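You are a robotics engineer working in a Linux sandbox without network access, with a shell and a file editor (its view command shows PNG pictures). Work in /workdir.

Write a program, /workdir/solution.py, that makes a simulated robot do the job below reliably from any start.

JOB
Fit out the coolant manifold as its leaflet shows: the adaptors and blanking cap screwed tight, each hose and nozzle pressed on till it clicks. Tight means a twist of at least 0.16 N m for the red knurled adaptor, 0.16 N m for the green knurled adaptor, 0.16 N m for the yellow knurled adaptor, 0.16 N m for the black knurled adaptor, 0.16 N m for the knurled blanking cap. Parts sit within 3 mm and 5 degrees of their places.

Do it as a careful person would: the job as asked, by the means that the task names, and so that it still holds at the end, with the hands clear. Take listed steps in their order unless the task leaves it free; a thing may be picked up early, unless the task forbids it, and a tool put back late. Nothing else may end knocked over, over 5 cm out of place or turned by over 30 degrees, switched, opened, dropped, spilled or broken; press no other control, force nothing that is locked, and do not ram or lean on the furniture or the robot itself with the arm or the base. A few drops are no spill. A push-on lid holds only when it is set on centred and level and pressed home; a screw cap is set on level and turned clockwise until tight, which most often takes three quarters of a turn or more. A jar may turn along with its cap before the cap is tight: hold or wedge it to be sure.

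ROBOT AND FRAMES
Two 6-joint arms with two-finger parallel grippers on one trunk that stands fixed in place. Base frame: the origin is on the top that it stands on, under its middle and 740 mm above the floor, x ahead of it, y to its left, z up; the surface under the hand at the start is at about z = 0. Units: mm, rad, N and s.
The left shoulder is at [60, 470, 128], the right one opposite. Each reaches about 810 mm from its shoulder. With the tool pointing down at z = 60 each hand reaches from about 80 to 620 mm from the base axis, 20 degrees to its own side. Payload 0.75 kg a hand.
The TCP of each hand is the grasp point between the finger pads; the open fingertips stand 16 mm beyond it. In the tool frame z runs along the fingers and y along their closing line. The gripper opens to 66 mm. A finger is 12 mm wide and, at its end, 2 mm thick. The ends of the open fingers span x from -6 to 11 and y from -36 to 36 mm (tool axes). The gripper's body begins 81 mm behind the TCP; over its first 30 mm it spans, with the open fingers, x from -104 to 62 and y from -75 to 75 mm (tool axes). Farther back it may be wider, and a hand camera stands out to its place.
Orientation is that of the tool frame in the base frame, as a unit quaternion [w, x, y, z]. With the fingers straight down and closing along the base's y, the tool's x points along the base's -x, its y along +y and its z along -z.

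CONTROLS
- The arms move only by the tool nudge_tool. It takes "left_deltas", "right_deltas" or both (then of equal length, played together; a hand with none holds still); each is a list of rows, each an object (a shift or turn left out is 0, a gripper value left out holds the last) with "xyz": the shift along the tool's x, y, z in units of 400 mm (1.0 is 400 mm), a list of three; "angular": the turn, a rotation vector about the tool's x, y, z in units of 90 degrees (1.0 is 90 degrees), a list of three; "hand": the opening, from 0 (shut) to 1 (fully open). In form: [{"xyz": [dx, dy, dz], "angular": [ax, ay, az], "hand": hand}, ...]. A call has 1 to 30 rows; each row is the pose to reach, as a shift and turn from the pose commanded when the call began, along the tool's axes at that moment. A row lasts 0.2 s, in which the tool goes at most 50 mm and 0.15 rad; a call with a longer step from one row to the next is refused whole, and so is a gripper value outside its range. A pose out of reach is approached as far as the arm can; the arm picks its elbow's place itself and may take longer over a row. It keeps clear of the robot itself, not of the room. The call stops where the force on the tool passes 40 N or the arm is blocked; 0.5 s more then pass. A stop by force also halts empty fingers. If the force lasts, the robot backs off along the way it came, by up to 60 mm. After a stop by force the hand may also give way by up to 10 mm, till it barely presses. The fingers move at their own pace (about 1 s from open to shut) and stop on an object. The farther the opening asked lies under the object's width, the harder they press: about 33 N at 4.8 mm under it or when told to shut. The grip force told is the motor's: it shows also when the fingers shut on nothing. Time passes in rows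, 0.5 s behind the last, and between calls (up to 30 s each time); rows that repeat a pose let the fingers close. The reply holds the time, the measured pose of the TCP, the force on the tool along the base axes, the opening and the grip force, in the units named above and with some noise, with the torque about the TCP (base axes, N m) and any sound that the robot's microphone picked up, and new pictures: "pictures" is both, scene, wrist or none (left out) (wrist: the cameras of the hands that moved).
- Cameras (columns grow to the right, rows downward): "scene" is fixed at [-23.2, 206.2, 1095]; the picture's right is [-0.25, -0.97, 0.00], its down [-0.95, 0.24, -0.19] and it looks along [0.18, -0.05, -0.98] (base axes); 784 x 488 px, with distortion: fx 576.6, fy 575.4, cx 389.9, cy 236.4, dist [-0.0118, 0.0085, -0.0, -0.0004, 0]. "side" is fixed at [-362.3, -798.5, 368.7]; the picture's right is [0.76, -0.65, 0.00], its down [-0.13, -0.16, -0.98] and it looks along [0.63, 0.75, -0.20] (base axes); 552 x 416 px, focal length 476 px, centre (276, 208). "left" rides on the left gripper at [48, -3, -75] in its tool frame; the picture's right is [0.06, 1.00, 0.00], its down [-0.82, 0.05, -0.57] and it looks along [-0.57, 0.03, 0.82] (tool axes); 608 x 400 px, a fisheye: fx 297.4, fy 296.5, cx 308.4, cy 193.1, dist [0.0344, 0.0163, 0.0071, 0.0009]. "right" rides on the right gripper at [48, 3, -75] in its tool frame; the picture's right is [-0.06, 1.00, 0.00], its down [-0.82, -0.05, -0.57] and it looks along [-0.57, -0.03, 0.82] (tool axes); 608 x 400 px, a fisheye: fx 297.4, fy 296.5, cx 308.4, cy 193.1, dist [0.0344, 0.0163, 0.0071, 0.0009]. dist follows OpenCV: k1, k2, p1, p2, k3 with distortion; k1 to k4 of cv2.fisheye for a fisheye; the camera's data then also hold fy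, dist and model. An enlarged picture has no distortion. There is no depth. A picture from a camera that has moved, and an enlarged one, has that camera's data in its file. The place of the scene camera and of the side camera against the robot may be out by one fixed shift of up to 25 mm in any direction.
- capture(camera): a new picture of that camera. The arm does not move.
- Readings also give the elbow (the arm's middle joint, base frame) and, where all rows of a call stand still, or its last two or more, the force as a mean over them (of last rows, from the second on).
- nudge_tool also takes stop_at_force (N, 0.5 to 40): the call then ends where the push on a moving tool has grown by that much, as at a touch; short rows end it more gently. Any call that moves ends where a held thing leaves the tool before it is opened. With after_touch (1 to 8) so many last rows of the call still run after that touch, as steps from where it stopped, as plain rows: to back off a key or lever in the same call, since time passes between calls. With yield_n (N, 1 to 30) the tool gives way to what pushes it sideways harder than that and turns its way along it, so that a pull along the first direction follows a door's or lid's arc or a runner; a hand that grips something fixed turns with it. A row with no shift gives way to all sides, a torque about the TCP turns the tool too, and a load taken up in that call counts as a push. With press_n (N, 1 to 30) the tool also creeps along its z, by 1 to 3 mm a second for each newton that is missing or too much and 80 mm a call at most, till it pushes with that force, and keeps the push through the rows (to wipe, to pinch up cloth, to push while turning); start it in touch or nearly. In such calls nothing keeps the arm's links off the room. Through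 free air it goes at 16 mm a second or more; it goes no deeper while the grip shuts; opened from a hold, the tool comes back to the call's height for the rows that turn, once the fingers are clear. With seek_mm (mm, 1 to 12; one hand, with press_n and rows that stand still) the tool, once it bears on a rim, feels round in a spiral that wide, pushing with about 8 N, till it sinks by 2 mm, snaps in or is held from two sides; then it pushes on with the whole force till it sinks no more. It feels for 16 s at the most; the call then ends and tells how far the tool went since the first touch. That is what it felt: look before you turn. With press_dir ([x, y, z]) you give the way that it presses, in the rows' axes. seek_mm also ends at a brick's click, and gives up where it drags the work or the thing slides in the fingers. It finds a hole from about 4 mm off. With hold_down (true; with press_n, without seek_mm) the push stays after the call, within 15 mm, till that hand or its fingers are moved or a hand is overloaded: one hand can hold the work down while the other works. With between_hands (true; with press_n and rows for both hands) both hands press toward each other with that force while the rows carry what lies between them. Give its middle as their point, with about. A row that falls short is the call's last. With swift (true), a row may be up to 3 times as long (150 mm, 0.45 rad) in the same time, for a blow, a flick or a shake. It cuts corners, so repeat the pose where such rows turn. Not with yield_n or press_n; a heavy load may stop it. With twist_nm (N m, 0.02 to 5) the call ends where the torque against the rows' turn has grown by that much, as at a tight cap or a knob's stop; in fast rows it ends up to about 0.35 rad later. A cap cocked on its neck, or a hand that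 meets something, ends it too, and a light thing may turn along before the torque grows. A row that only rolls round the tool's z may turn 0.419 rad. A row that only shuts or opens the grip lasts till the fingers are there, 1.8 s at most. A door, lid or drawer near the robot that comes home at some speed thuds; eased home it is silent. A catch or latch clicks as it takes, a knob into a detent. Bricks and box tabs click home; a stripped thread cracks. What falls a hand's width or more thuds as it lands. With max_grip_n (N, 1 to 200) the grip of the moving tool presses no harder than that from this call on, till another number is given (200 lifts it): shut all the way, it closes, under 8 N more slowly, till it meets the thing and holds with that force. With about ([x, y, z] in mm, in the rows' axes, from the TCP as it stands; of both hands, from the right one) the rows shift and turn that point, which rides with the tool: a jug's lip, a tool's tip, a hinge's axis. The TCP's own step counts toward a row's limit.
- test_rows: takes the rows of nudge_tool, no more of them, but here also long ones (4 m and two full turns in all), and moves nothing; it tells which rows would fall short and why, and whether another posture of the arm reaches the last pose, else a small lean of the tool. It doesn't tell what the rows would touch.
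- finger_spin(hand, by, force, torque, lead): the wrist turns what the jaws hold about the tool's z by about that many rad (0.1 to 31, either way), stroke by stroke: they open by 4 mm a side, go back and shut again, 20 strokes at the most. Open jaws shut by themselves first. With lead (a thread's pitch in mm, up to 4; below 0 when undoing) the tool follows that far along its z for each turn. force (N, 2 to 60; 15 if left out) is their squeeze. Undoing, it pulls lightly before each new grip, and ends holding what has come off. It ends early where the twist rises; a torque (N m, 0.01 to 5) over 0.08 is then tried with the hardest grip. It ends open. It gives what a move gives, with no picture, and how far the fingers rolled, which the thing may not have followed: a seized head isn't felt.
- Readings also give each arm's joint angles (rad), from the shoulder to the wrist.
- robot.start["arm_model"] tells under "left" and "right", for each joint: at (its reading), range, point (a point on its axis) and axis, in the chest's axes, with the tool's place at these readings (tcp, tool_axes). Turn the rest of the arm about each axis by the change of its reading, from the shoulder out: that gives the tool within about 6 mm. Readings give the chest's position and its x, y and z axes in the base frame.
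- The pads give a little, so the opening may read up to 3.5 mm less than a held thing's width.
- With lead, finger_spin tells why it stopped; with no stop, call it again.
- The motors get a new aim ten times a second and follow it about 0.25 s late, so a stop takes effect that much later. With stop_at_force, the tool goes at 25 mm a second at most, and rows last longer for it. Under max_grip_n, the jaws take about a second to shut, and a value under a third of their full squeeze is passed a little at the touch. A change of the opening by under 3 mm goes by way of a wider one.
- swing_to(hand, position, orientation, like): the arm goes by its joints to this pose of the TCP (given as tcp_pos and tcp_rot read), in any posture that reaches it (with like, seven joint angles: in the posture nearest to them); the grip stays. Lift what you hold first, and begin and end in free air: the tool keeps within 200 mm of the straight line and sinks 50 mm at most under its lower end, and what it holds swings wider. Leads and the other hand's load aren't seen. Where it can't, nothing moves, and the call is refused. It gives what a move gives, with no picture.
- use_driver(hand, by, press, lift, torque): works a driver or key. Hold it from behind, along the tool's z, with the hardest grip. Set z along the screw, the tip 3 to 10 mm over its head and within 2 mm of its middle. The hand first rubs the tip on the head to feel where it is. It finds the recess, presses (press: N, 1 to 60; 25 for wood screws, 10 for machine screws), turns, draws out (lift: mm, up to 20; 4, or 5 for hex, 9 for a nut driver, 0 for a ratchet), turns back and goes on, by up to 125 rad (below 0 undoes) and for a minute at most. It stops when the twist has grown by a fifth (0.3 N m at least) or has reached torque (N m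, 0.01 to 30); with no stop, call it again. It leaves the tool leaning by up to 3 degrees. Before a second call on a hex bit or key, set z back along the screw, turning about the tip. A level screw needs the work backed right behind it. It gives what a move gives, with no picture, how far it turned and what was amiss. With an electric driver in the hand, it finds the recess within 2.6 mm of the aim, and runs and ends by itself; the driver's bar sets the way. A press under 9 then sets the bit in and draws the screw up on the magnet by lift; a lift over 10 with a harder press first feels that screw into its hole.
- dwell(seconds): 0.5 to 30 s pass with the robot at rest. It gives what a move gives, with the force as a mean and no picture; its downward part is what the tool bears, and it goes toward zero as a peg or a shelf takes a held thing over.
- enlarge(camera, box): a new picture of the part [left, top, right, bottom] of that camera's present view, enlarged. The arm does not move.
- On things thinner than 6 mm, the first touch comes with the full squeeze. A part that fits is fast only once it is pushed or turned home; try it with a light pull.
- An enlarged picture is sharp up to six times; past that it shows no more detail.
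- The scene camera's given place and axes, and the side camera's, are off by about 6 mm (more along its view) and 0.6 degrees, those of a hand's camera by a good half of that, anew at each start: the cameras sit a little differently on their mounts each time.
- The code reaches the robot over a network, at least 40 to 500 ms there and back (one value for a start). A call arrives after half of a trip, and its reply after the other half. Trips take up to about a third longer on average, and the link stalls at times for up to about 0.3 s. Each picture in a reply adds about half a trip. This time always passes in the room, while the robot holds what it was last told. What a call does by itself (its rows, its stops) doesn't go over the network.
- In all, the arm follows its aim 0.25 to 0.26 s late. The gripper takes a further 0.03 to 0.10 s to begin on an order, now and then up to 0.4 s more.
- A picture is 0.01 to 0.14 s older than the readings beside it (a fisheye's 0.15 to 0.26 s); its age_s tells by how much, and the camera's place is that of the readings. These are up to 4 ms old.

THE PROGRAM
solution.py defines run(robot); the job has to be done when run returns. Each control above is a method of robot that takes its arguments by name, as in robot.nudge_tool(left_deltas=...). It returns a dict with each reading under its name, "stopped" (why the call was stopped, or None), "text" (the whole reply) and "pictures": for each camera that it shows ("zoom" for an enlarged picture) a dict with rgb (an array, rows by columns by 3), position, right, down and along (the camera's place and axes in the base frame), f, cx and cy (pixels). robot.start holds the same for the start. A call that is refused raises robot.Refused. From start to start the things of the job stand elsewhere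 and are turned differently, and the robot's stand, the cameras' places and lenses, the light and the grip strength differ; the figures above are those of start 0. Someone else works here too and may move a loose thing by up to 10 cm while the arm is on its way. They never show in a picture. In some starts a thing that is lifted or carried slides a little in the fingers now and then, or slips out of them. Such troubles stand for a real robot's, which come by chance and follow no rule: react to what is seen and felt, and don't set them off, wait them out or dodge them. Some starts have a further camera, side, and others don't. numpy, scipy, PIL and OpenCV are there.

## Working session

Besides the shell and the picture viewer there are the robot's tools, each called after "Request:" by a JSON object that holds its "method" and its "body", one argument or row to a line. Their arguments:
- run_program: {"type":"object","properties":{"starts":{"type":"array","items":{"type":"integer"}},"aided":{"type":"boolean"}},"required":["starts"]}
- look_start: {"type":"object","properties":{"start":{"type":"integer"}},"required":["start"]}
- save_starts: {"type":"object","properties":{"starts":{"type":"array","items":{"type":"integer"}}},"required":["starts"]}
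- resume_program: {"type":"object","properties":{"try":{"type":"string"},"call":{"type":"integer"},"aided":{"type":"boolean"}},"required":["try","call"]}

Start 0 reads:
time: 0.0
left_tcp_pos: [304.6, 437.2, 361.1]
left_tcp_rot: [-0.004, -0.001, 1.0, 0.001]
left_force: [-0.7, 0.4, 0.4]
left_ft_torque: [0.01, 0.01, -0.01]
left_opening: 66.0
left_grasp_force: 0.1
left_joint angles: [0.134, -0.271, 0.0, 1.401, 0.0, 2.021, 0.134]
left_elbow: [38.2, 472.9, 433.1]
right_tcp_pos: [395.5, -470.1, 203.3]
right_tcp_rot: [-0.007, 0.0, 1.0, -0.001]
right_force: [-0.6, 0.3, 0.0]
right_ft_torque: [-0.02, -0.04, -0.01]
right_opening: 66.0
right_grasp_force: 0.0
right_joint angles: [0.0, -0.066, 0.0, 1.731, -0.002, 1.492, 0.0]
right_elbow: [100.0, -470.0, 431.0]
chest position: [-0.0, -0.0, 128.2]
chest axes: [[1.0, 0.0, 0.0], [0.0, 1.0, 0.0], [0.0, 0.0, 1.0]]
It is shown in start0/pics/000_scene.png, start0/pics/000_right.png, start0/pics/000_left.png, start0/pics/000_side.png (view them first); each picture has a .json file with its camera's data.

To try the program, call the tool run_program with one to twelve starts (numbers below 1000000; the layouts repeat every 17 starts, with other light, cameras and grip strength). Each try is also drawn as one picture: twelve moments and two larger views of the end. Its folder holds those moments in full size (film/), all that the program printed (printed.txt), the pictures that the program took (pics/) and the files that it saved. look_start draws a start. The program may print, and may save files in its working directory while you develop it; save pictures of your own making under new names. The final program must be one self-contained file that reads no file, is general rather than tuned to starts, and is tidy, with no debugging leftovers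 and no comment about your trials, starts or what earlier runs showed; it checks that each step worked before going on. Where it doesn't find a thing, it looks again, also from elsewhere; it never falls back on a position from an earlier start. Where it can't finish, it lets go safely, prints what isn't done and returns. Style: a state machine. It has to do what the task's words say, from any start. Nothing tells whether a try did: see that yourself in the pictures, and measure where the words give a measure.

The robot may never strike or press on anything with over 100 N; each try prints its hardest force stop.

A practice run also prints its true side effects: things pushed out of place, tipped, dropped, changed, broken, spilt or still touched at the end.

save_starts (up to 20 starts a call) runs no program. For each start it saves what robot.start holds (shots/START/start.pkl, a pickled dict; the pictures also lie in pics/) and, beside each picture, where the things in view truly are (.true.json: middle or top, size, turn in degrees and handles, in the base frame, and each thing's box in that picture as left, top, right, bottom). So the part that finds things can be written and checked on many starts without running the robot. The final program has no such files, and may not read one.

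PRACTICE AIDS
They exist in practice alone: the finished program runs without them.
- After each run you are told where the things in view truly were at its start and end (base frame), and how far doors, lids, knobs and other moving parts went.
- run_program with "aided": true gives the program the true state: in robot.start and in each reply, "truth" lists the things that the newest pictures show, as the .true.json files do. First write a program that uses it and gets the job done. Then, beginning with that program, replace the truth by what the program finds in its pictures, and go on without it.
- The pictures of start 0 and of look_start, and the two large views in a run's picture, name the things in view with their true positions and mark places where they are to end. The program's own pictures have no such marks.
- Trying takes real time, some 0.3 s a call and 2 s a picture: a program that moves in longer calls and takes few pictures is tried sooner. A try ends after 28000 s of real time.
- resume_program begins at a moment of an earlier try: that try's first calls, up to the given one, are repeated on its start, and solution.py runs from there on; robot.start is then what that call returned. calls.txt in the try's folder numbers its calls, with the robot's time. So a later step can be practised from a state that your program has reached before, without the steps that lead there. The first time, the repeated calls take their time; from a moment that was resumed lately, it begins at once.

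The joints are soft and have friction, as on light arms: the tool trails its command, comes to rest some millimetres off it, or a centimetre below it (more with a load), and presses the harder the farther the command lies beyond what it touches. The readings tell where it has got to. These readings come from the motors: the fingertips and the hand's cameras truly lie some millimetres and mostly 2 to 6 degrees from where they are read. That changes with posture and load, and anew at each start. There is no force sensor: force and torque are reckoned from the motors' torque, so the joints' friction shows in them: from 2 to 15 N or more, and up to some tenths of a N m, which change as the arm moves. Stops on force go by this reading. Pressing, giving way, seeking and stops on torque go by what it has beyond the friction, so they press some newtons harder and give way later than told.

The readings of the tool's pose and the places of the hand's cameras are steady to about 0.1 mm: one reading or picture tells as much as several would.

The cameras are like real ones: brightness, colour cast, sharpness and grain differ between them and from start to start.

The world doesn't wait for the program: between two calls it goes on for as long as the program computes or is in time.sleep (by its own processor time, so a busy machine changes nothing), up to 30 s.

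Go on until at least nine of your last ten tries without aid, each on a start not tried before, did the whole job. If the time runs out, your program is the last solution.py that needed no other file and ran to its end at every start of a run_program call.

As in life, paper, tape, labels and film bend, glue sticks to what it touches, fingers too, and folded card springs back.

```bash
cd /workdir; ls -laR . | head -50; cat start0/pics/*.json | head -200; nproc; python3 -V; pip list 2>/dev/null
```

```text
.:
total 16
drwxr-xr-x  4 agent agent 4096 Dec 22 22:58 .
drwxr-xr-x 22 root  root  4096 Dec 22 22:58 ..
drwxr-xr-x  2 agent agent 4096 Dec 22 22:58 pics
drwxr-xr-x  3 agent agent 4096 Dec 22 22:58 start0

./pics:
total 8
drwxr-xr-x 2 agent agent 4096 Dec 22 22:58 .
drwxr-xr-x 4 agent agent 4096 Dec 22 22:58 ..

./start0:
total 12
drwxr-xr-x 3 agent agent 4096 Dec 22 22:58 .
drwxr-xr-x 4 agent agent 4096 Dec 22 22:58 ..
drwxr-xr-x 2 agent agent 4096 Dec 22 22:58 pics

./start0/pics:
total 1540
drwxr-xr-x 2 agent agent   4096 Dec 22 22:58 .
drwxr-xr-x 3 agent agent   4096 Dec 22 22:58 ..
-rw-r--r-- 1 agent agent    268 Jan  1  1970 000_left.json
-rw-r--r-- 1 agent agent 302109 Jan  1  1970 000_left.png
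-rw-r--r-- 1 agent agent    272 Jan  1  1970 000_right.json
-rw-r--r-- 1 agent agent 335242 Jan  1  1970 000_right.png
-rw-r--r-- 1 agent agent    274 Jan  1  1970 000_scene.json
-rw-r--r-- 1 agent agent 509617 Jan  1  1970 000_scene.png
-rw-r--r-- 1 agent agent    196 Jan  1  1970 000_side.json
-rw-r--r-- 1 agent agent 400964 Jan  1  1970 000_side.png
{"position": [256.9, 434.3, 436.3], "right": [-0.0619, 0.9981, 0.0029], "down": [0.8216, 0.0493, 0.568], "along": [0.5667, 0.0375, -0.823], "f": 297.4, "cx": 308.4, "cy": 193.1, "fy": 296.5, "dist": [0.0344, 0.0163, 0.0071, 0.0009], "model": "fisheye", "age_s": 0.191}{"position": [348.4, -467.7, 279.0], "right": [0.0604, 0.9982, -0.0015], "down": [0.8248, -0.049, 0.5633], "along": [0.5621, -0.0351, -0.8263], "f": 297.4, "cx": 308.4, "cy": 193.1, "fy": 296.5, "dist": [0.0344, 0.0163, 0.0071, 0.0009], "model": "fisheye", "age_s": 0.183}{"position": [-23.2, 206.2, 1095.0], "right": [-0.2477, -0.9688, 0.0], "down": [-0.9515, 0.2433, -0.1881], "along": [0.1823, -0.0466, -0.9821], "f": 576.6, "cx": 389.9, "cy": 236.4, "fy": 575.4, "dist": [-0.0118, 0.0085, -0.0, -0.0004, 0], "model": "radial", "age_s": 0.123}{"position": [-362.3, -798.5, 368.7], "right": [0.7616, -0.648, 0.0], "down": [-0.1323, -0.1554, -0.9789], "along": [0.6344, 0.7456, -0.2041], "f": 476.2, "cx": 276.0, "cy": 208.0, "age_s": 0.128}2
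Python 3.13.15
```

View /workdir/start0/pics/000_scene.png

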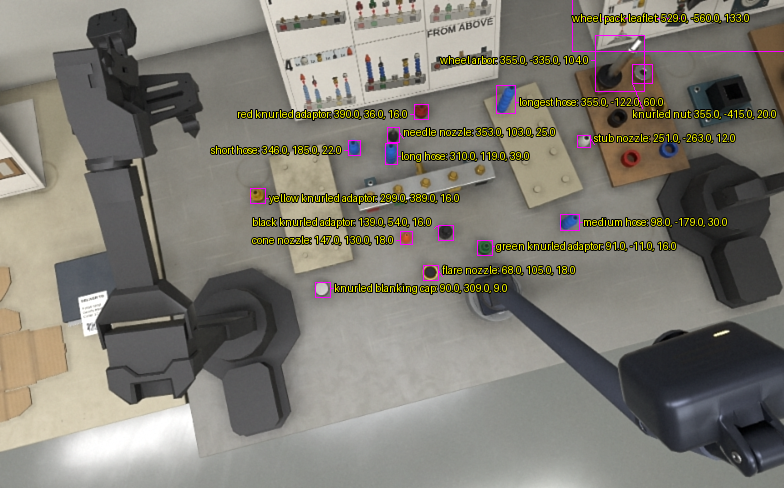

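View /workdir/start0/pics/000_right.png

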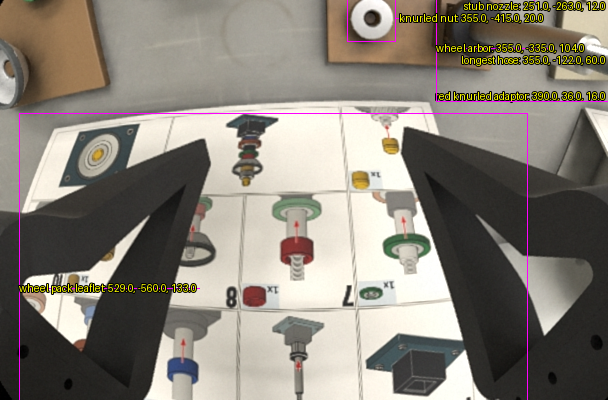

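View /workdir/start0/pics/000_left.png

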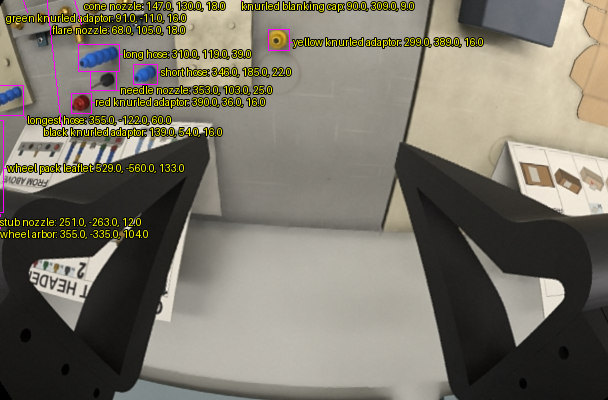

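View /workdir/start0/pics/000_side.png

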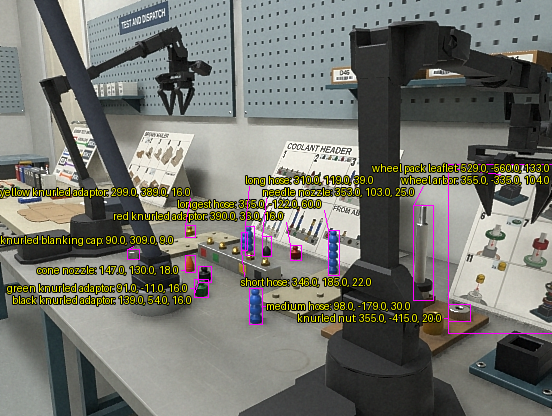

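Request:
{"method": "save_starts", "body": {
  "starts": [0,1,2,3,4,5,6,7,8,9,10,11,12,13,14,15,16]
}}

```text
shots/0: start.pkl, pics/000_scene.true.json, pics/000_right.true.json, pics/000_left.true.json, pics/000_side.true.json
shots/1: start.pkl, pics/000_scene.true.json, pics/000_right.true.json, pics/000_left.true.json, pics/000_side.true.json
shots/2: start.pkl, pics/000_scene.true.json, pics/000_right.true.json, pics/000_left.true.json, pics/000_side.true.json
shots/3: start.pkl, pics/000_scene.true.json, pics/000_right.true.json, pics/000_left.true.json, pics/000_side.true.json
shots/4: start.pkl, pics/000_scene.true.json, pics/000_right.true.json, pics/000_left.true.json, pics/000_side.true.json
shots/5: start.pkl, pics/000_scene.true.json, pics/000_right.true.json, pics/000_left.true.json, pics/000_side.true.json
shots/6: start.pkl, pics/000_scene.true.json, pics/000_right.true.json, pics/000_left.true.json, pics/000_side.true.json
shots/7: start.pkl, pics/000_scene.true.json, pics/000_right.true.json, pics/000_left.true.json, pics/000_side.true.json
shots/8: start.pkl, pics/000_scene.true.json, pics/000_right.true.json, pics/000_left.true.json, pics/000_side.true.json
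shots/9: start.pkl, pics/000_scene.true.json, pics/000_right.true.json, pics/000_left.true.json, pics/000_side.true.json
shots/10: start.pkl, pics/000_scene.true.json, pics/000_right.true.json, pics/000_left.true.json, pics/000_side.true.json
shots/11: start.pkl, pics/000_scene.true.json, pics/000_right.true.json, pics/000_left.true.json, pics/000_side.true.json
shots/12: start.pkl, pics/000_scene.true.json, pics/000_right.true.json, pics/000_left.true.json, pics/000_side.true.json
shots/13: start.pkl, pics/000_scene.true.json, pics/000_right.true.json, pics/000_left.true.json, pics/000_side.true.json
shots/14: start.pkl, pics/000_scene.true.json, pics/000_right.true.json, pics/000_left.true.json, pics/000_side.true.json
shots/15: start.pkl, pics/000_scene.true.json, pics/000_right.true.json, pics/000_left.true.json, pics/000_side.true.json
shots/16: start.pkl, pics/000_scene.true.json, pics/000_right.true.json, pics/000_left.true.json, pics/000_side.true.json
```

Request:
{"method": "look_start", "body": {
  "start": 1
}}

```text
time: 0.0
left_tcp_pos: [299.6, 291.5, 319.5]
left_tcp_rot: [-0.005, 0.0, 1.0, 0.003]
left_force: [0.1, -0.9, 0.3]
left_ft_torque: [-0.01, 0.02, 0.01]
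left_opening: 66.0
left_grasp_force: 0.0
left_joint angles: [0.639, -0.15, 0.0, 1.431, 0.002, 1.873, 0.637]
left_elbow: [70.9, 462.1, 434.0]
right_tcp_pos: [350.7, -43.3, 228.0]
right_tcp_rot: [-0.005, -0.002, 1.0, -0.007]
right_force: [-0.8, -1.0, -1.7]
right_ft_torque: [0.03, -0.02, 0.01]
right_opening: 66.0
right_grasp_force: 0.1
right_joint angles: [0.972, 0.716, 0.0, 0.471, 0.0, 1.972, 0.969]
right_elbow: [196.0, -269.9, 316.1]
chest position: [-0.1, -0.1, 128.1]
chest axes: [[1.0, 0.0, 0.0], [0.0, 1.0, 0.0], [0.0, 0.0, 1.0]]
pictures: runs/002_start1/pics/000_scene.png, runs/002_start1/pics/000_right.png, runs/002_start1/pics/000_left.png, runs/002_start1/pics/000_side.png
```

```bash
cd /workdir; ls shots/0 shots/0/pics; cat shots/0/pics/000_scene.true.json; echo; python3 -c "
import pickle
d=pickle.load(open('shots/0/start.pkl','rb'))
for k,v in d.items():
    if k=='pictures':
        for c,p in v.items(): print(c,{a:(b if a!='rgb' else b.shape) for a,b in p.items()})
    else: print(k,':',v)
"; python3 -c "import cv2,scipy,numpy,PIL;print(cv2.__version__,scipy.__version__,numpy.__version__,PIL.__version__)"; python3 -c "import matplotlib"; python3 -c "import torch"; python3 -c "import sklearn"; which gcc g++ cc; free -g
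```

```text
shots/0:
pics
start.pkl

shots/0/pics:
000_left.json
000_left.png
000_left.true.json
000_right.json
000_right.png
000_right.true.json
000_scene.json
000_scene.png
000_scene.true.json
000_side.json
000_side.png
000_side.true.json
{"time_s": 0.0, "things": [{"name": "red knurled adaptor", "centre": [390.0, 36.0, 16.0], "size": [26.0, 26.0, 31.0], "yaw": -17.0, "tilt": 0, "foot_top_z": [0.0, 31.0], "box": [414, 104, 428, 119]}, {"name": "longest hose", "centre": [355.0, -122.0, 60.0], "size": [22.0, 21.0, 96.0], "yaw": -84.0, "tilt": 0, "foot_top_z": [12.0, 108.0], "box": [496, 85, 515, 113]}, {"name": "cone nozzle", "centre": [147.0, 130.0, 18.0], "size": [22.0, 22.0, 36.0], "yaw": -60.0, "tilt": 0, "foot_top_z": [0.0, 36.0], "box": [400, 231, 412, 244]}, {"name": "green knurled adaptor", "centre": [91.0, -11.0, 16.0], "size": [26.0, 26.0, 31.0], "yaw": 137.0, "tilt": 0, "foot_top_z": [0.0, 31.0], "box": [477, 240, 492, 255]}, {"name": "medium hose", "centre": [98.0, -179.0, 30.0], "size": [22.0, 21.0, 60.0], "yaw": -158.0, "tilt": 0, "foot_top_z": [0.0, 61.0], "box": [560, 214, 579, 230]}, {"name": "needle nozzle", "centre": [353.0, 103.0, 25.0], "size": [22.0, 22.0, 50.0], "yaw": -22.0, "tilt": 0, "foot_top_z": [0.0, 50.0], "box": [387, 127, 399, 142]}, {"name": "yellow knurled adaptor", "centre": [299.0, 389.0, 16.0], "size": [26.0, 26.0, 31.0], "yaw": -40.0, "tilt": 0, "foot_top_z": [0.0, 31.0], "box": [250, 188, 265, 203]}, {"name": "short hose", "centre": [346.0, 185.0, 22.0], "size": [22.0, 21.0, 43.0], "yaw": -151.0, "tilt": 0, "foot_top_z": [0.0, 43.0], "box": [348, 140, 360, 155]}, {"name": "flare nozzle", "centre": [68.0, 105.0, 18.0], "size": [28.0, 28.0, 36.0], "yaw": 118.0, "tilt": 0, "foot_top_z": [0.0, 36.0], "box": [423, 265, 438, 280]}, {"name":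 "black knurled adaptor", "centre": [139.0, 54.0, 16.0], "size": [26.0, 26.0, 31.0], "yaw": 32.0, "tilt": 0, "foot_top_z": [0.0, 31.0], "box": [438, 225, 453, 240]}, {"name": "long hose", "centre": [310.0, 119.0, 39.0], "size": [22.0, 21.0, 78.0], "yaw": -96.0, "tilt": 0, "foot_top_z": [0.0, 78.0], "box": [385, 143, 397, 164]}, {"name": "stub nozzle", "centre": [251.0, -263.0, 12.0], "size": [22.0, 22.0, 24.0], "yaw": -170.0, "tilt": 0, "foot_top_z": [0.0, 24.0], "box": [577, 135, 590, 147]}, {"name": "knurled blanking cap", "centre": [90.0, 309.0, 9.0], "size": [26.0, 26.0, 18.0], "yaw": 55.0, "tilt": 0, "foot_top_z": [0.0, 18.0], "box": [315, 282, 330, 297]}, {"name": "wheel arbor", "centre": [355.0, -335.0, 104.0], "size": [48.0, 48.0, 184.0], "yaw": -90.0, "tilt": 0, "foot_top_z": [12.0, 196.0], "box": [595, 35, 644, 91]}, {"name": "knurled nut", "centre": [355.0, -415.0, 20.0], "size": [34.0, 34.0, 16.0], "yaw": -90.0, "tilt": 0, "foot_top_z": [12.0, 28.0], "box": [632, 64, 652, 83]}, {"name": "wheel pack leaflet", "centre": [529.0, -560.0, 133.0], "size": [420.0, 193.0, 265.0], "yaw": -90.0, "tilt": 0, "foot_top_z": [0.0, 265.0], "box": [572, -17, 796, 51]}]}
stopped : None
text : time: 0.0
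left_tcp_pos: [304.6, 437.2, 361.1]
left_tcp_rot: [-0.004, -0.001, 1.0, 0.001]
left_force: [-0.7, 0.4, 0.4]
left_ft_torque: [0.01, 0.01, -0.01]
left_opening: 66.0
left_grasp_force: 0.1
left_joint angles: [0.134, -0.271, 0.0, 1.401, 0.0, 2.021, 0.134]
left_elbow: [38.2, 472.9, 433.1]
right_tcp_pos: [395.5, -470.1, 203.3]
right_tcp_rot: [-0.007, 0.0, 1.0, -0.001]
right_force: [-0.6, 0.3, 0.0]
right_ft_torque: [-0.02, -0.04, -0.01]
right_opening: 66.0
right_grasp_force: 0.0
right_joint angles: [0.0, -0.066, 0.0, 1.731, -0.002, 1.492, 0.0]
right_elbow: [100.0, -470.0, 431.0]
chest position: [-0.0, -0.0, 128.2]
chest axes: [[1.0, 0.0, 0.0], [0.0, 1.0, 0.0], [0.0, 0.0, 1.0]]
time : 0.0
left_tcp_pos : [304.6, 437.2, 361.1]
left_tcp_rot : [-0.004, -0.001, 1.0, 0.001]
left_force : [-0.7, 0.4, 0.4]
left_ft_torque : [0.01, 0.01, -0.01]
left_opening : 66.0
left_grasp_force : 0.1
left_joint angles : [0.134, -0.271, 0.0, 1.401, 0.0, 2.021, 0.134]
left_elbow : [38.2, 472.9, 433.1]
right_tcp_pos : [395.5, -470.1, 203.3]
right_tcp_rot : [-0.007, 0.0, 1.0, -0.001]
right_force : [-0.6, 0.3, 0.0]
right_ft_torque : [-0.02, -0.04, -0.01]
right_opening : 66.0
right_grasp_force : 0.0
right_joint angles : [0.0, -0.066, 0.0, 1.731, -0.002, 1.492, 0.0]
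right_elbow : [100.0, -470.0, 431.0]
chest position : [-0.0, -0.0, 128.2]
chest axes : [[1.0, 0.0, 0.0], [0.0, 1.0, 0.0], [0.0, 0.0, 1.0]]
scene {'position': array([ -23.2,  206.2, 1095. ]), 'right': array([-0.2477, -0.9688,  0.    ]), 'down': array([-0.9515,  0.2433, -0.1881]), 'along': array([ 0.1823, -0.0466, -0.9821]), 'f': 576.6, 'cx': 389.9, 'cy': 236.4, 'fy': 575.4, 'dist': array([-0.0118,  0.0085, -0.    , -0.0004,  0.    ]), 'model': 'radial', 'age_s': 0.123, 'rgb': (488, 784, 3)}
right {'position': array([ 348.4, -467.7,  279. ]), 'right': array([ 0.0604,  0.9982, -0.0015]), 'down': array([ 0.8248, -0.049 ,  0.5633]), 'along': array([ 0.5621, -0.0351, -0.8263]), 'f': 297.4, 'cx': 308.4, 'cy': 193.1, 'fy': 296.5, 'dist': array([0.0344, 0.0163, 0.0071, 0.0009]), 'model': 'fisheye', 'age_s': 0.183, 'rgb': (400, 608, 3)}
left {'position': array([256.9, 434.3, 436.3]), 'right': array([-0.0619,  0.9981,  0.0029]), 'down': array([0.8216, 0.0493, 0.568 ]), 'along': array([ 0.5667,  0.0375, -0.823 ]), 'f': 297.4, 'cx': 308.4, 'cy': 193.1, 'fy': 296.5, 'dist': array([0.0344, 0.0163, 0.0071, 0.0009]), 'model': 'fisheye', 'age_s': 0.191, 'rgb': (400, 608, 3)}
side {'position': array([-362.3, -798.5,  368.7]), 'right': array([ 0.7616, -0.648 ,  0.    ]), 'down': array([-0.1323, -0.1554, -0.9789]), 'along': array([ 0.6344,  0.7456, -0.2041]), 'f': 476.2, 'cx': 276.0, 'cy': 208.0, 'age_s': 0.128, 'rgb': (416, 552, 3)}
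arm_model : {'left': {'at': [0.13387, -0.27018, 0.0, 1.40063, 0.0, 2.02109, 0.13526], 'range': [[-3.05433, 3.05433], [-1.81514, 1.22173], [0.0, 0.0], [0.03491, 3.10669], [-3.05433, 3.05433], [-1.8326, 2.19911], [-3.05433, 3.05433]], 'point': [[60.0, 470.0, -48.0], [60.0, 470.0, 0.0], [60.0, 470.0, 0.0], [37.5, 473.0, 305.0], [216.9, 448.9, 390.3], [306.5, 436.8, 432.9], [305.5, 436.9, 328.2]], 'axis': [[0.0, 0.0, -1.0], [0.1335, 0.991, 0.0], [0.0, 0.0, 0.0], [0.1335, 0.991, 0.0], [-0.8966, 0.1208, -0.4261], [0.1335, 0.9911, 0.0], [0.01, -0.0014, 1.0]], 'slides': [False, False, False, False, False, False, False], 'tcp': [304.6, 437.1, 233.2], 'tool_axes': [[-1.0, -0.0022, 0.0092], [-0.0022, 1.0, 0.0014], [-0.0092, 0.0014, -1.0]]}, 'right': {'at': [0.0007, -0.0658, 0.0, 1.73119, -0.00175, 1.49156, 0.00035], 'range': [[-3.05433, 3.05433], [-1.81514, 1.22173], [0.0, 0.0], [0.03491, 3.10669], [-3.05433, 3.05433], [-1.8326, 2.19911], [-3.05433, 3.05433]], 'point': [[60.0, -470.0, -48.0], [60.0, -470.0, 0.0], [60.0, -470.0, 0.0], [99.7, -470.0, 303.3], [298.8, -469.8, 284.4], [398.4, -469.7, 275.0], [396.8, -469.9, 170.2]], 'axis': [[0.0, 0.0, 1.0], [-0.0008, 1.0, 0.0], [0.0, 0.0, 0.0], [-0.0008, 1.0, 0.0], [0.9955, 0.0008, -0.0945], [-0.0009, 1.0, -0.0018], [-0.0154, -0.0018, -0.9999]], 'slides': [False, False, False, False, False, False, False], 'tcp': [395.4, -470.1, 75.2], 'tool_axes': [[-0.9999, 0.0003, 0.0146], [0.0003, 1.0, -0.0018], [-0.0146, -0.0018, -0.9999]]}}
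4.12.0 1.16.1 2.3.5 12.3.0
               total        used        free      shared  buff/cache   available
Mem:               3           0           3           0           0           3
Swap:              0           0           0Traceback (most recent call last):
  File "<string>", line 1, in <module>
    import matplotlib
ModuleNotFoundError: No module named 'matplotlib'
Traceback (most recent call last):
  File "<string>", line 1, in <module>
    import torch
ModuleNotFoundError: No module named 'torch'
Traceback (most recent call last):
  File "<string>", line 1, in <module>
    import sklearn
ModuleNotFoundError: No module named 'sklearn'
which: no gcc in (/usr/local/sbin:/usr/local/bin:/usr/sbin:/usr/bin:/sbin:/bin)
which: no g++ in (/usr/local/sbin:/usr/local/bin:/usr/sbin:/usr/bin:/sbin:/bin)
which: no cc in (/usr/local/sbin:/usr/local/bin:/usr/sbin:/usr/bin:/sbin:/bin)
```

View /workdir/runs/002_start1/pics/000_scene.png

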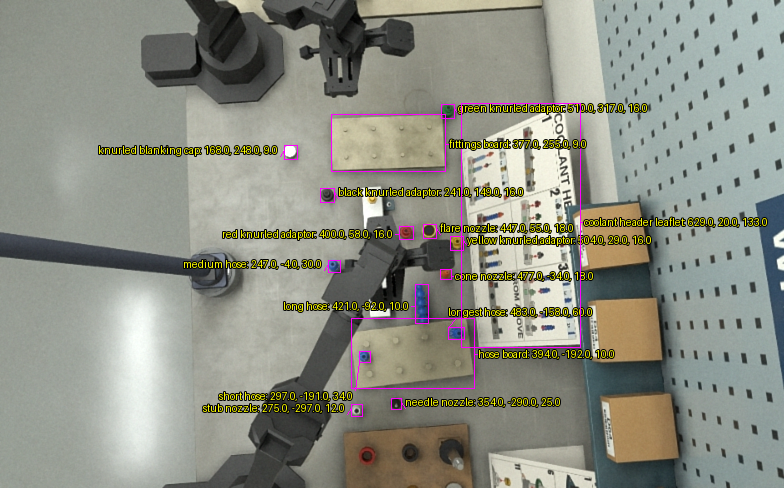

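```bash
cd /workdir; mkdir -p v; python3 -c "
import pickle,json,glob,numpy as np
for s in range(17):
    d=pickle.load(open(f'shots/{s}/start.pkl','rb'))
    print('== start',s,list(d['pictures']),'L',d['left_tcp_pos'],'R',d['right_tcp_pos'],'cam',d['pictures']['scene']['position'],d['pictures']['scene']['f'],d['pictures']['scene']['along'])
    T={}
    for f in glob.glob(f'shots/{s}/pics/*.true.json'):
        for t in json.load(open(f))['things']: T[t['name']]=t
    for n in sorted(T):
        t=T[n]
        print('   %-26s'%n,t['centre'],t['size'],t['yaw'],t['tilt'],t['foot_top_z'], {k:v for k,v in t.items() if k not in ('name','centre','size','yaw','tilt','foot_top_z','box')} or '')
" > v/all.txt; grep -c . v/all.txt; grep == v/all.txt; sed -n 1,80p v/all.txt
```

```text
289
== start 0 ['scene', 'right', 'left', 'side'] L [304.6, 437.2, 361.1] R [395.5, -470.1, 203.3] cam [ -23.2  206.2 1095. ] 576.6 [ 0.1823 -0.0466 -0.9821]
== start 1 ['scene', 'right', 'left', 'side'] L [299.6, 291.5, 319.5] R [350.7, -43.3, 228.0] cam [ 346.7 -131.2 1380.3] 659.7 [ 0.0092  0.1395 -0.9902]
== start 2 ['scene', 'right', 'left', 'side'] L [283.6, 308.5, 357.1] R [286.3, -38.1, 261.8] cam [  66.8    1.8 1036.7] 517.7 [ 0.168   0.0542 -0.9843]
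== start 3 ['scene', 'right', 'left', 'side'] L [356.8, 388.4, 275.1] R [409.2, -570.2, 220.9] cam [  54.1 -125.3 1116.6] 573.6 [ 0.1956  0.0451 -0.9796]
== start 4 ['scene', 'right', 'left', 'side'] L [328.6, 367.0, 325.5] R [288.2, -21.6, 228.8] cam [505.9 111.3 973.1] 610.3 [-0.285  -0.0698 -0.956 ]
== start 5 ['scene', 'right', 'left', 'side'] L [321.4, 417.2, 333.2] R [395.4, -469.5, 203.7] cam [  37.   101.7 1055.5] 502.5 [ 2.434e-01  2.000e-04 -9.699e-01]
== start 6 ['scene', 'right', 'left', 'side'] L [416.5, 312.2, 230.1] R [350.9, -37.8, 228.6] cam [ -9.7 241.2 964.9] 583.5 [ 0.2871 -0.1317 -0.9488]
== start 7 ['scene', 'right', 'left', 'side'] L [385.5, 401.9, 230.6] R [395.4, -469.6, 203.6] cam [-125.7  -97.9 1372.2] 659.7 [ 0.3169  0.0491 -0.9472]
== start 8 ['scene', 'right', 'left', 'side'] L [330.8, 371.1, 317.5] R [395.4, -469.0, 203.8] cam [  81.   -90.1 1079.3] 553.6 [ 0.2086  0.1031 -0.9726]
== start 9 ['scene', 'right', 'left', 'side'] L [309.6, 355.5, 292.3] R [395.2, -470.9, 203.3] cam [ -46.7   75.2 1038.5] 532.4 [ 0.2567  0.0033 -0.9665]
== start 10 ['scene', 'right', 'left', 'side'] L [303.8, 287.3, 346.7] R [395.7, -470.5, 203.6] cam [ 346.2 -104.  1090.8] 459.0 [-0.1274  0.122  -0.9843]
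== start 11 ['scene', 'right', 'left', 'side'] L [284.0, 307.4, 315.4] R [395.5, -470.6, 203.6] cam [  34.8  -75.  1096.8] 591.3 [ 0.1904  0.0432 -0.9808]
== start 12 ['scene', 'right', 'left', 'side'] L [314.4, 453.4, 306.3] R [395.6, -470.6, 203.3] cam [ 7.0000e-01 -6.4800e+01  1.0727e+03] 609.9 [ 0.2774  0.0552 -0.9592]
== start 13 ['scene', 'right', 'left', 'side'] L [355.4, 263.5, 230.9] R [282.5, -58.2, 273.7] cam [ -37.9   79.3 1391.6] 659.7 [ 0.2082 -0.0143 -0.978 ]
== start 14 ['scene', 'right', 'left', 'side'] L [343.7, 336.8, 294.8] R [392.0, -616.9, 216.7] cam [  77.7 -129.5 1126.6] 570.8 [ 0.2735  0.0347 -0.9612]
== start 15 ['scene', 'right', 'left', 'side'] L [364.9, 413.7, 314.6] R [395.6, -469.4, 203.4] cam [   9.2   27.8 1068.5] 488.6 [ 0.1889  0.0493 -0.9808]
== start 16 ['scene', 'right', 'left', 'side'] L [291.6, 200.9, 302.2] R [347.5, -63.4, 228.9] cam [ -78.4 -281.  1290.1] 659.7 [ 0.2937  0.2632 -0.9189]
== start 0 ['scene', 'right', 'left', 'side'] L [304.6, 437.2, 361.1] R [395.5, -470.1, 203.3] cam [ -23.2  206.2 1095. ] 576.6 [ 0.1823 -0.0466 -0.9821]
   black knurled adaptor      [139.0, 54.0, 16.0] [26.0, 26.0, 31.0] 32.0 0 [0.0, 31.0] 
   cone nozzle                [147.0, 130.0, 18.0] [22.0, 22.0, 36.0] -60.0 0 [0.0, 36.0] 
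   flare nozzle               [68.0, 105.0, 18.0] [28.0, 28.0, 36.0] 118.0 0 [0.0, 36.0] 
   green knurled adaptor      [91.0, -11.0, 16.0] [26.0, 26.0, 31.0] 137.0 0 [0.0, 31.0] 
   knurled blanking cap       [90.0, 309.0, 9.0] [26.0, 26.0, 18.0] 55.0 0 [0.0, 18.0] 
   knurled nut                [355.0, -415.0, 20.0] [34.0, 34.0, 16.0] -90.0 0 [12.0, 28.0] 
   long hose                  [310.0, 119.0, 39.0] [22.0, 21.0, 78.0] -96.0 0 [0.0, 78.0] 
   longest hose               [355.0, -122.0, 60.0] [22.0, 21.0, 96.0] -84.0 0 [12.0, 108.0] 
   medium hose                [98.0, -179.0, 30.0] [22.0, 21.0, 60.0] -158.0 0 [0.0, 61.0] 
   needle nozzle              [353.0, 103.0, 25.0] [22.0, 22.0, 50.0] -22.0 0 [0.0, 50.0] 
   red knurled adaptor        [390.0, 36.0, 16.0] [26.0, 26.0, 31.0] -17.0 0 [0.0, 31.0] 
   short hose                 [346.0, 185.0, 22.0] [22.0, 21.0, 43.0] -151.0 0 [0.0, 43.0] 
   stub nozzle                [251.0, -263.0, 12.0] [22.0, 22.0, 24.0] -170.0 0 [0.0, 24.0] 
   wheel arbor                [355.0, -335.0, 104.0] [48.0, 48.0, 184.0] -90.0 0 [12.0, 196.0] 
   wheel pack leaflet         [529.0, -560.0, 133.0] [420.0, 193.0, 265.0] -90.0 0 [0.0, 265.0] 
   yellow knurled adaptor     [299.0, 389.0, 16.0] [26.0, 26.0, 31.0] -40.0 0 [0.0, 31.0] 
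== start 1 ['scene', 'right', 'left', 'side'] L [299.6, 291.5, 319.5] R [350.7, -43.3, 228.0] cam [ 346.7 -131.2 1380.3] 659.7 [ 0.0092  0.1395 -0.9902]
   black knurled adaptor      [241.0, 149.0, 16.0] [26.0, 26.0, 31.0] 175.0 0 [0.0, 31.0] 
   cone nozzle                [477.0, -34.0, 18.0] [22.0, 22.0, 36.0] -128.0 0 [0.0, 36.0] 
   coolant header leaflet     [629.0, 20.0, 133.0] [420.0, 193.0, 265.0] -90.0 0 [0.0, 265.0] 
   fittings board             [377.0, 255.0, 9.0] [115.0, 240.0, 17.0] -92.0 0 [0.0, 17.0] 
   flare nozzle               [447.0, 55.0, 18.0] [28.0, 28.0, 36.0] 11.0 0 [0.0, 36.0] 
   green knurled adaptor      [510.0, 317.0, 16.0] [26.0, 26.0, 31.0] -80.0 0 [0.0, 31.0] 
   hose board                 [394.0, -192.0, 10.0] [115.0, 240.0, 19.0] -87.0 0 [0.0, 19.0] 
   knurled blanking cap       [168.0, 248.0, 9.0] [26.0, 26.0, 18.0] 67.0 0 [0.0, 18.0] 
   long hose                  [421.0, -92.0, 10.0] [22.0, 21.0, 78.0] -178.0 90 [0.0, 21.0] 
   longest hose               [483.0, -158.0, 60.0] [22.0, 21.0, 96.0] -87.0 0 [12.0, 108.0] 
   medium hose                [247.0, -4.0, 30.0] [22.0, 21.0, 60.0] -37.0 0 [0.0, 61.0] 
   needle nozzle              [354.0, -290.0, 25.0] [22.0, 22.0, 50.0] -144.0 0 [0.0, 50.0] 
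   red knurled adaptor        [400.0, 58.0, 16.0] [26.0, 26.0, 31.0] 116.0 0 [0.0, 31.0] 
   short hose                 [297.0, -191.0, 34.0] [22.0, 21.0, 43.0] 125.0 0 [12.0, 55.0] 
   stub nozzle                [275.0, -297.0, 12.0] [22.0, 22.0, 24.0] 33.0 0 [0.0, 24.0] 
   yellow knurled adaptor     [504.0, 29.0, 16.0] [26.0, 26.0, 31.0] -86.0 0 [0.0, 31.0] 
== start 2 ['scene', 'right', 'left', 'side'] L [283.6, 308.5, 357.1] R [286.3, -38.1, 261.8] cam [  66.8    1.8 1036.7] 517.7 [ 0.168   0.0542 -0.9843]
   black knurled adaptor      [180.0, -67.0, 16.0] [26.0, 26.0, 31.0] -166.0 0 [0.0, 31.0] 
   cone nozzle                [251.0, -72.0, 18.0] [22.0, 22.0, 36.0] 135.0 0 [0.0, 36.0] 
   coolant header leaflet     [629.0, 20.0, 133.0] [420.0, 193.0, 265.0] -90.0 0 [0.0, 265.0] 
   fittings board             [346.0, 236.0, 9.0] [115.0, 240.0, 17.0] -86.0 0 [0.0, 17.0] 
   flare nozzle               [488.0, 98.0, 18.0] [28.0, 28.0, 36.0] -127.0 0 [0.0, 36.0] 
   green knurled adaptor      [458.0, 35.0, 16.0] [26.0, 26.0, 31.0] -23.0 0 [0.0, 31.0] 
   hose board                 [361.0, -234.0, 10.0] [115.0, 240.0, 19.0] -94.0 0 [0.0, 19.0] 
   knurled blanking cap       [298.0, 238.0, 21.0] [26.0, 26.0, 18.0] -96.0 0 [12.0, 30.0] 
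   long hose                  [507.0, -93.0, 39.0] [22.0, 21.0, 78.0] 161.0 0 [0.0, 78.0] 
   longest hose               [452.0, -210.0, 60.0] [22.0, 21.0, 96.0] -94.0 0 [12.0, 108.0] 
   medium hose                [177.0, -225.0, 30.0] [22.0, 21.0, 60.0] -131.0 0 [0.0, 61.0] 
   needle nozzle              [475.0, -282.0, 37.0] [22.0, 22.0, 50.0] 143.0 0 [12.0, 62.0] 
   red knurled adaptor        [334.0, 344.0, 16.0] [26.0, 26.0, 31.0] -76.0 0 [0.0, 31.0] 
   short hose                 [270.0, -119.0, 22.0] [22.0, 21.0, 43.0] -50.0 0 [0.0, 43.0] 
   stub nozzle                [371.0, -16.0, 12.0] [22.0, 22.0, 24.0] -19.0 0 [0.0, 24.0] 
   yellow knurled adaptor     [266.0, 112.0, 16.0] [26.0, 26.0, 31.0] -97.0 0 [0.0, 31.0] 
== start 3 ['scene', 'right', 'left', 'side'] L [356.8, 388.4, 275.1] R [409.2, -570.2, 220.9] cam [  54.1 -125.3 1116.6] 573.6 [ 0.1956  0.0451 -0.9796]
   black knurled adaptor      [165.0, -30.0, 16.0] [26.0, 26.0, 31.0] -137.0 0 [0.0, 31.0] 
   brass bush                 [375.0, -465.0, 26.0] [32.0, 32.0, 28.0] -90.0 0 [12.0, 40.0] 
   cone nozzle                [421.0, -65.0, 18.0] [22.0, 22.0, 36.0] 126.0 0 [0.0, 36.0] 
   flare nozzle               [191.0, -199.0, 18.0] [28.0, 28.0, 36.0] -112.0 0 [0.0, 36.0] 
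   green knurled adaptor      [398.0, 366.0, 16.0] [26.0, 26.0, 31.0] -35.0 0 [0.0, 31.0] 
   knurled blanking cap       [206.0, 178.0, 9.0] [26.0, 26.0, 18.0] -18.0 0 [0.0, 18.0] 
   knurled nut                [455.0, -465.0, 20.0] [34.0, 34.0, 16.0] -90.0 0 [12.0, 28.0] 
   long hose                  [465.0, -61.0, 39.0] [22.0, 21.0, 78.0] 121.0 0 [0.0, 78.0] 
   longest hose               [460.0, -147.0, 60.0] [22.0, 21.0, 96.0] -82.0 0 [12.0, 108.0] 
   medium hose                [275.0, -282.0, 30.0] [22.0, 21.0, 60.0] 103.0 0 [0.0, 61.0] 
   needle nozzle              [203.0, -141.0, 25.0] [22.0, 22.0, 50.0] -142.0 0 [0.0, 50.0] 
   red knurled adaptor        [469.0, 50.0, 16.0] [26.0, 26.0, 31.0] -74.0 0 [0.0, 31.0] 
   short hose                 [535.0, -248.0, 22.0] [22.0, 21.0, 43.0] -35.0 0 [0.0, 43.0] 
   stub nozzle                [378.0, 57.0, 12.0] [22.0, 22.0, 24.0] -66.0 0 [0.0, 24.0] 
   wheel arbor                [455.0, -385.0, 104.0] [48.0, 48.0, 184.0] -90.0 0 [12.0, 196.0] 
   yellow knurled adaptor     [214.0, 335.0, 16.0] [26.0, 26.0, 31.0] 36.0 0 [0.0, 31.0] 
== start 4 ['scene', 'right', 'left', 'side'] L [328.6, 367.0, 325.5] R [288.2, -21.6, 228.8] cam [505.9 111.3 973.1] 610.3 [-0.285  -0.0698 -0.956 ]
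   black knurled adaptor      [260.0, 18.0, 16.0] [26.0, 26.0, 31.0] -46.0 0 [0.0, 31.0] 
   cone nozzle                [427.0, -263.0, 18.0] [22.0, 22.0, 36.0] -32.0 0 [0.0, 36.0] 
   coolant header leaflet     [612.0, 17.0, 133.0] [420.0, 193.0, 265.0] -89.0 0 [0.0, 265.0] 
   fittings board             [356.0, 282.0, 9.0] [115.0, 240.0, 17.0] -86.0 0 [0.0, 17.0] 
   flare nozzle               [176.0, -205.0, 18.0] [28.0, 28.0, 36.0] 87.0 0 [0.0, 36.0] 
   green knurled adaptor      [412.0, 90.0, 16.0] [26.0, 26.0, 31.0] 125.0 0 [0.0, 31.0] 
   hose board                 [365.0, -188.0, 10.0] [115.0, 240.0, 19.0] -90.0 0 [0.0, 19.0] 
   knurled blanking cap       [198.0, 172.0, 9.0] [26.0, 26.0, 18.0] -33.0 0 [0.0, 18.0] 
   long hose                  [516.0, -224.0, 39.0] [22.0, 21.0, 78.0] -102.0 0 [0.0, 78.0] 
   longest hose               [455.0, -158.0, 60.0] [22.0, 21.0, 96.0] -90.0 0 [12.0, 108.0] 
   medium hose                [350.0, -180.0, 42.0] [22.0, 21.0, 60.0] -103.0 0 [12.0, 73.0] 
```

```bash
cd /workdir; python3 -c "
import pickle,cv2,numpy as np
ims=[pickle.load(open(f'shots/{s}/start.pkl','rb'))['pictures']['scene']['rgb'][:,:,::-1].copy() for s in range(17)]
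print([i.shape for i in ims])
for i,im in enumerate(ims): cv2.putText(im,str(i),(10,30),0,1,(0,0,255),2)
ims+= [ims[0]*0]
for k in range(3):
    a=ims[k*6:k*6+6]
    cv2.imwrite(f'v/scenes{k}.png',np.vstack([np.hstack(a[j*2:j*2+2]) for j in range(3)]))
"
```

```text
[(488, 784, 3), (488, 784, 3), (488, 784, 3), (488, 784, 3), (488, 784, 3), (488, 784, 3), (488, 784, 3), (488, 784, 3), (488, 784, 3), (488, 784, 3), (488, 784, 3), (488, 784, 3), (488, 784, 3), (488, 784, 3), (488, 784, 3), (488, 784, 3), (488, 784, 3)]
```

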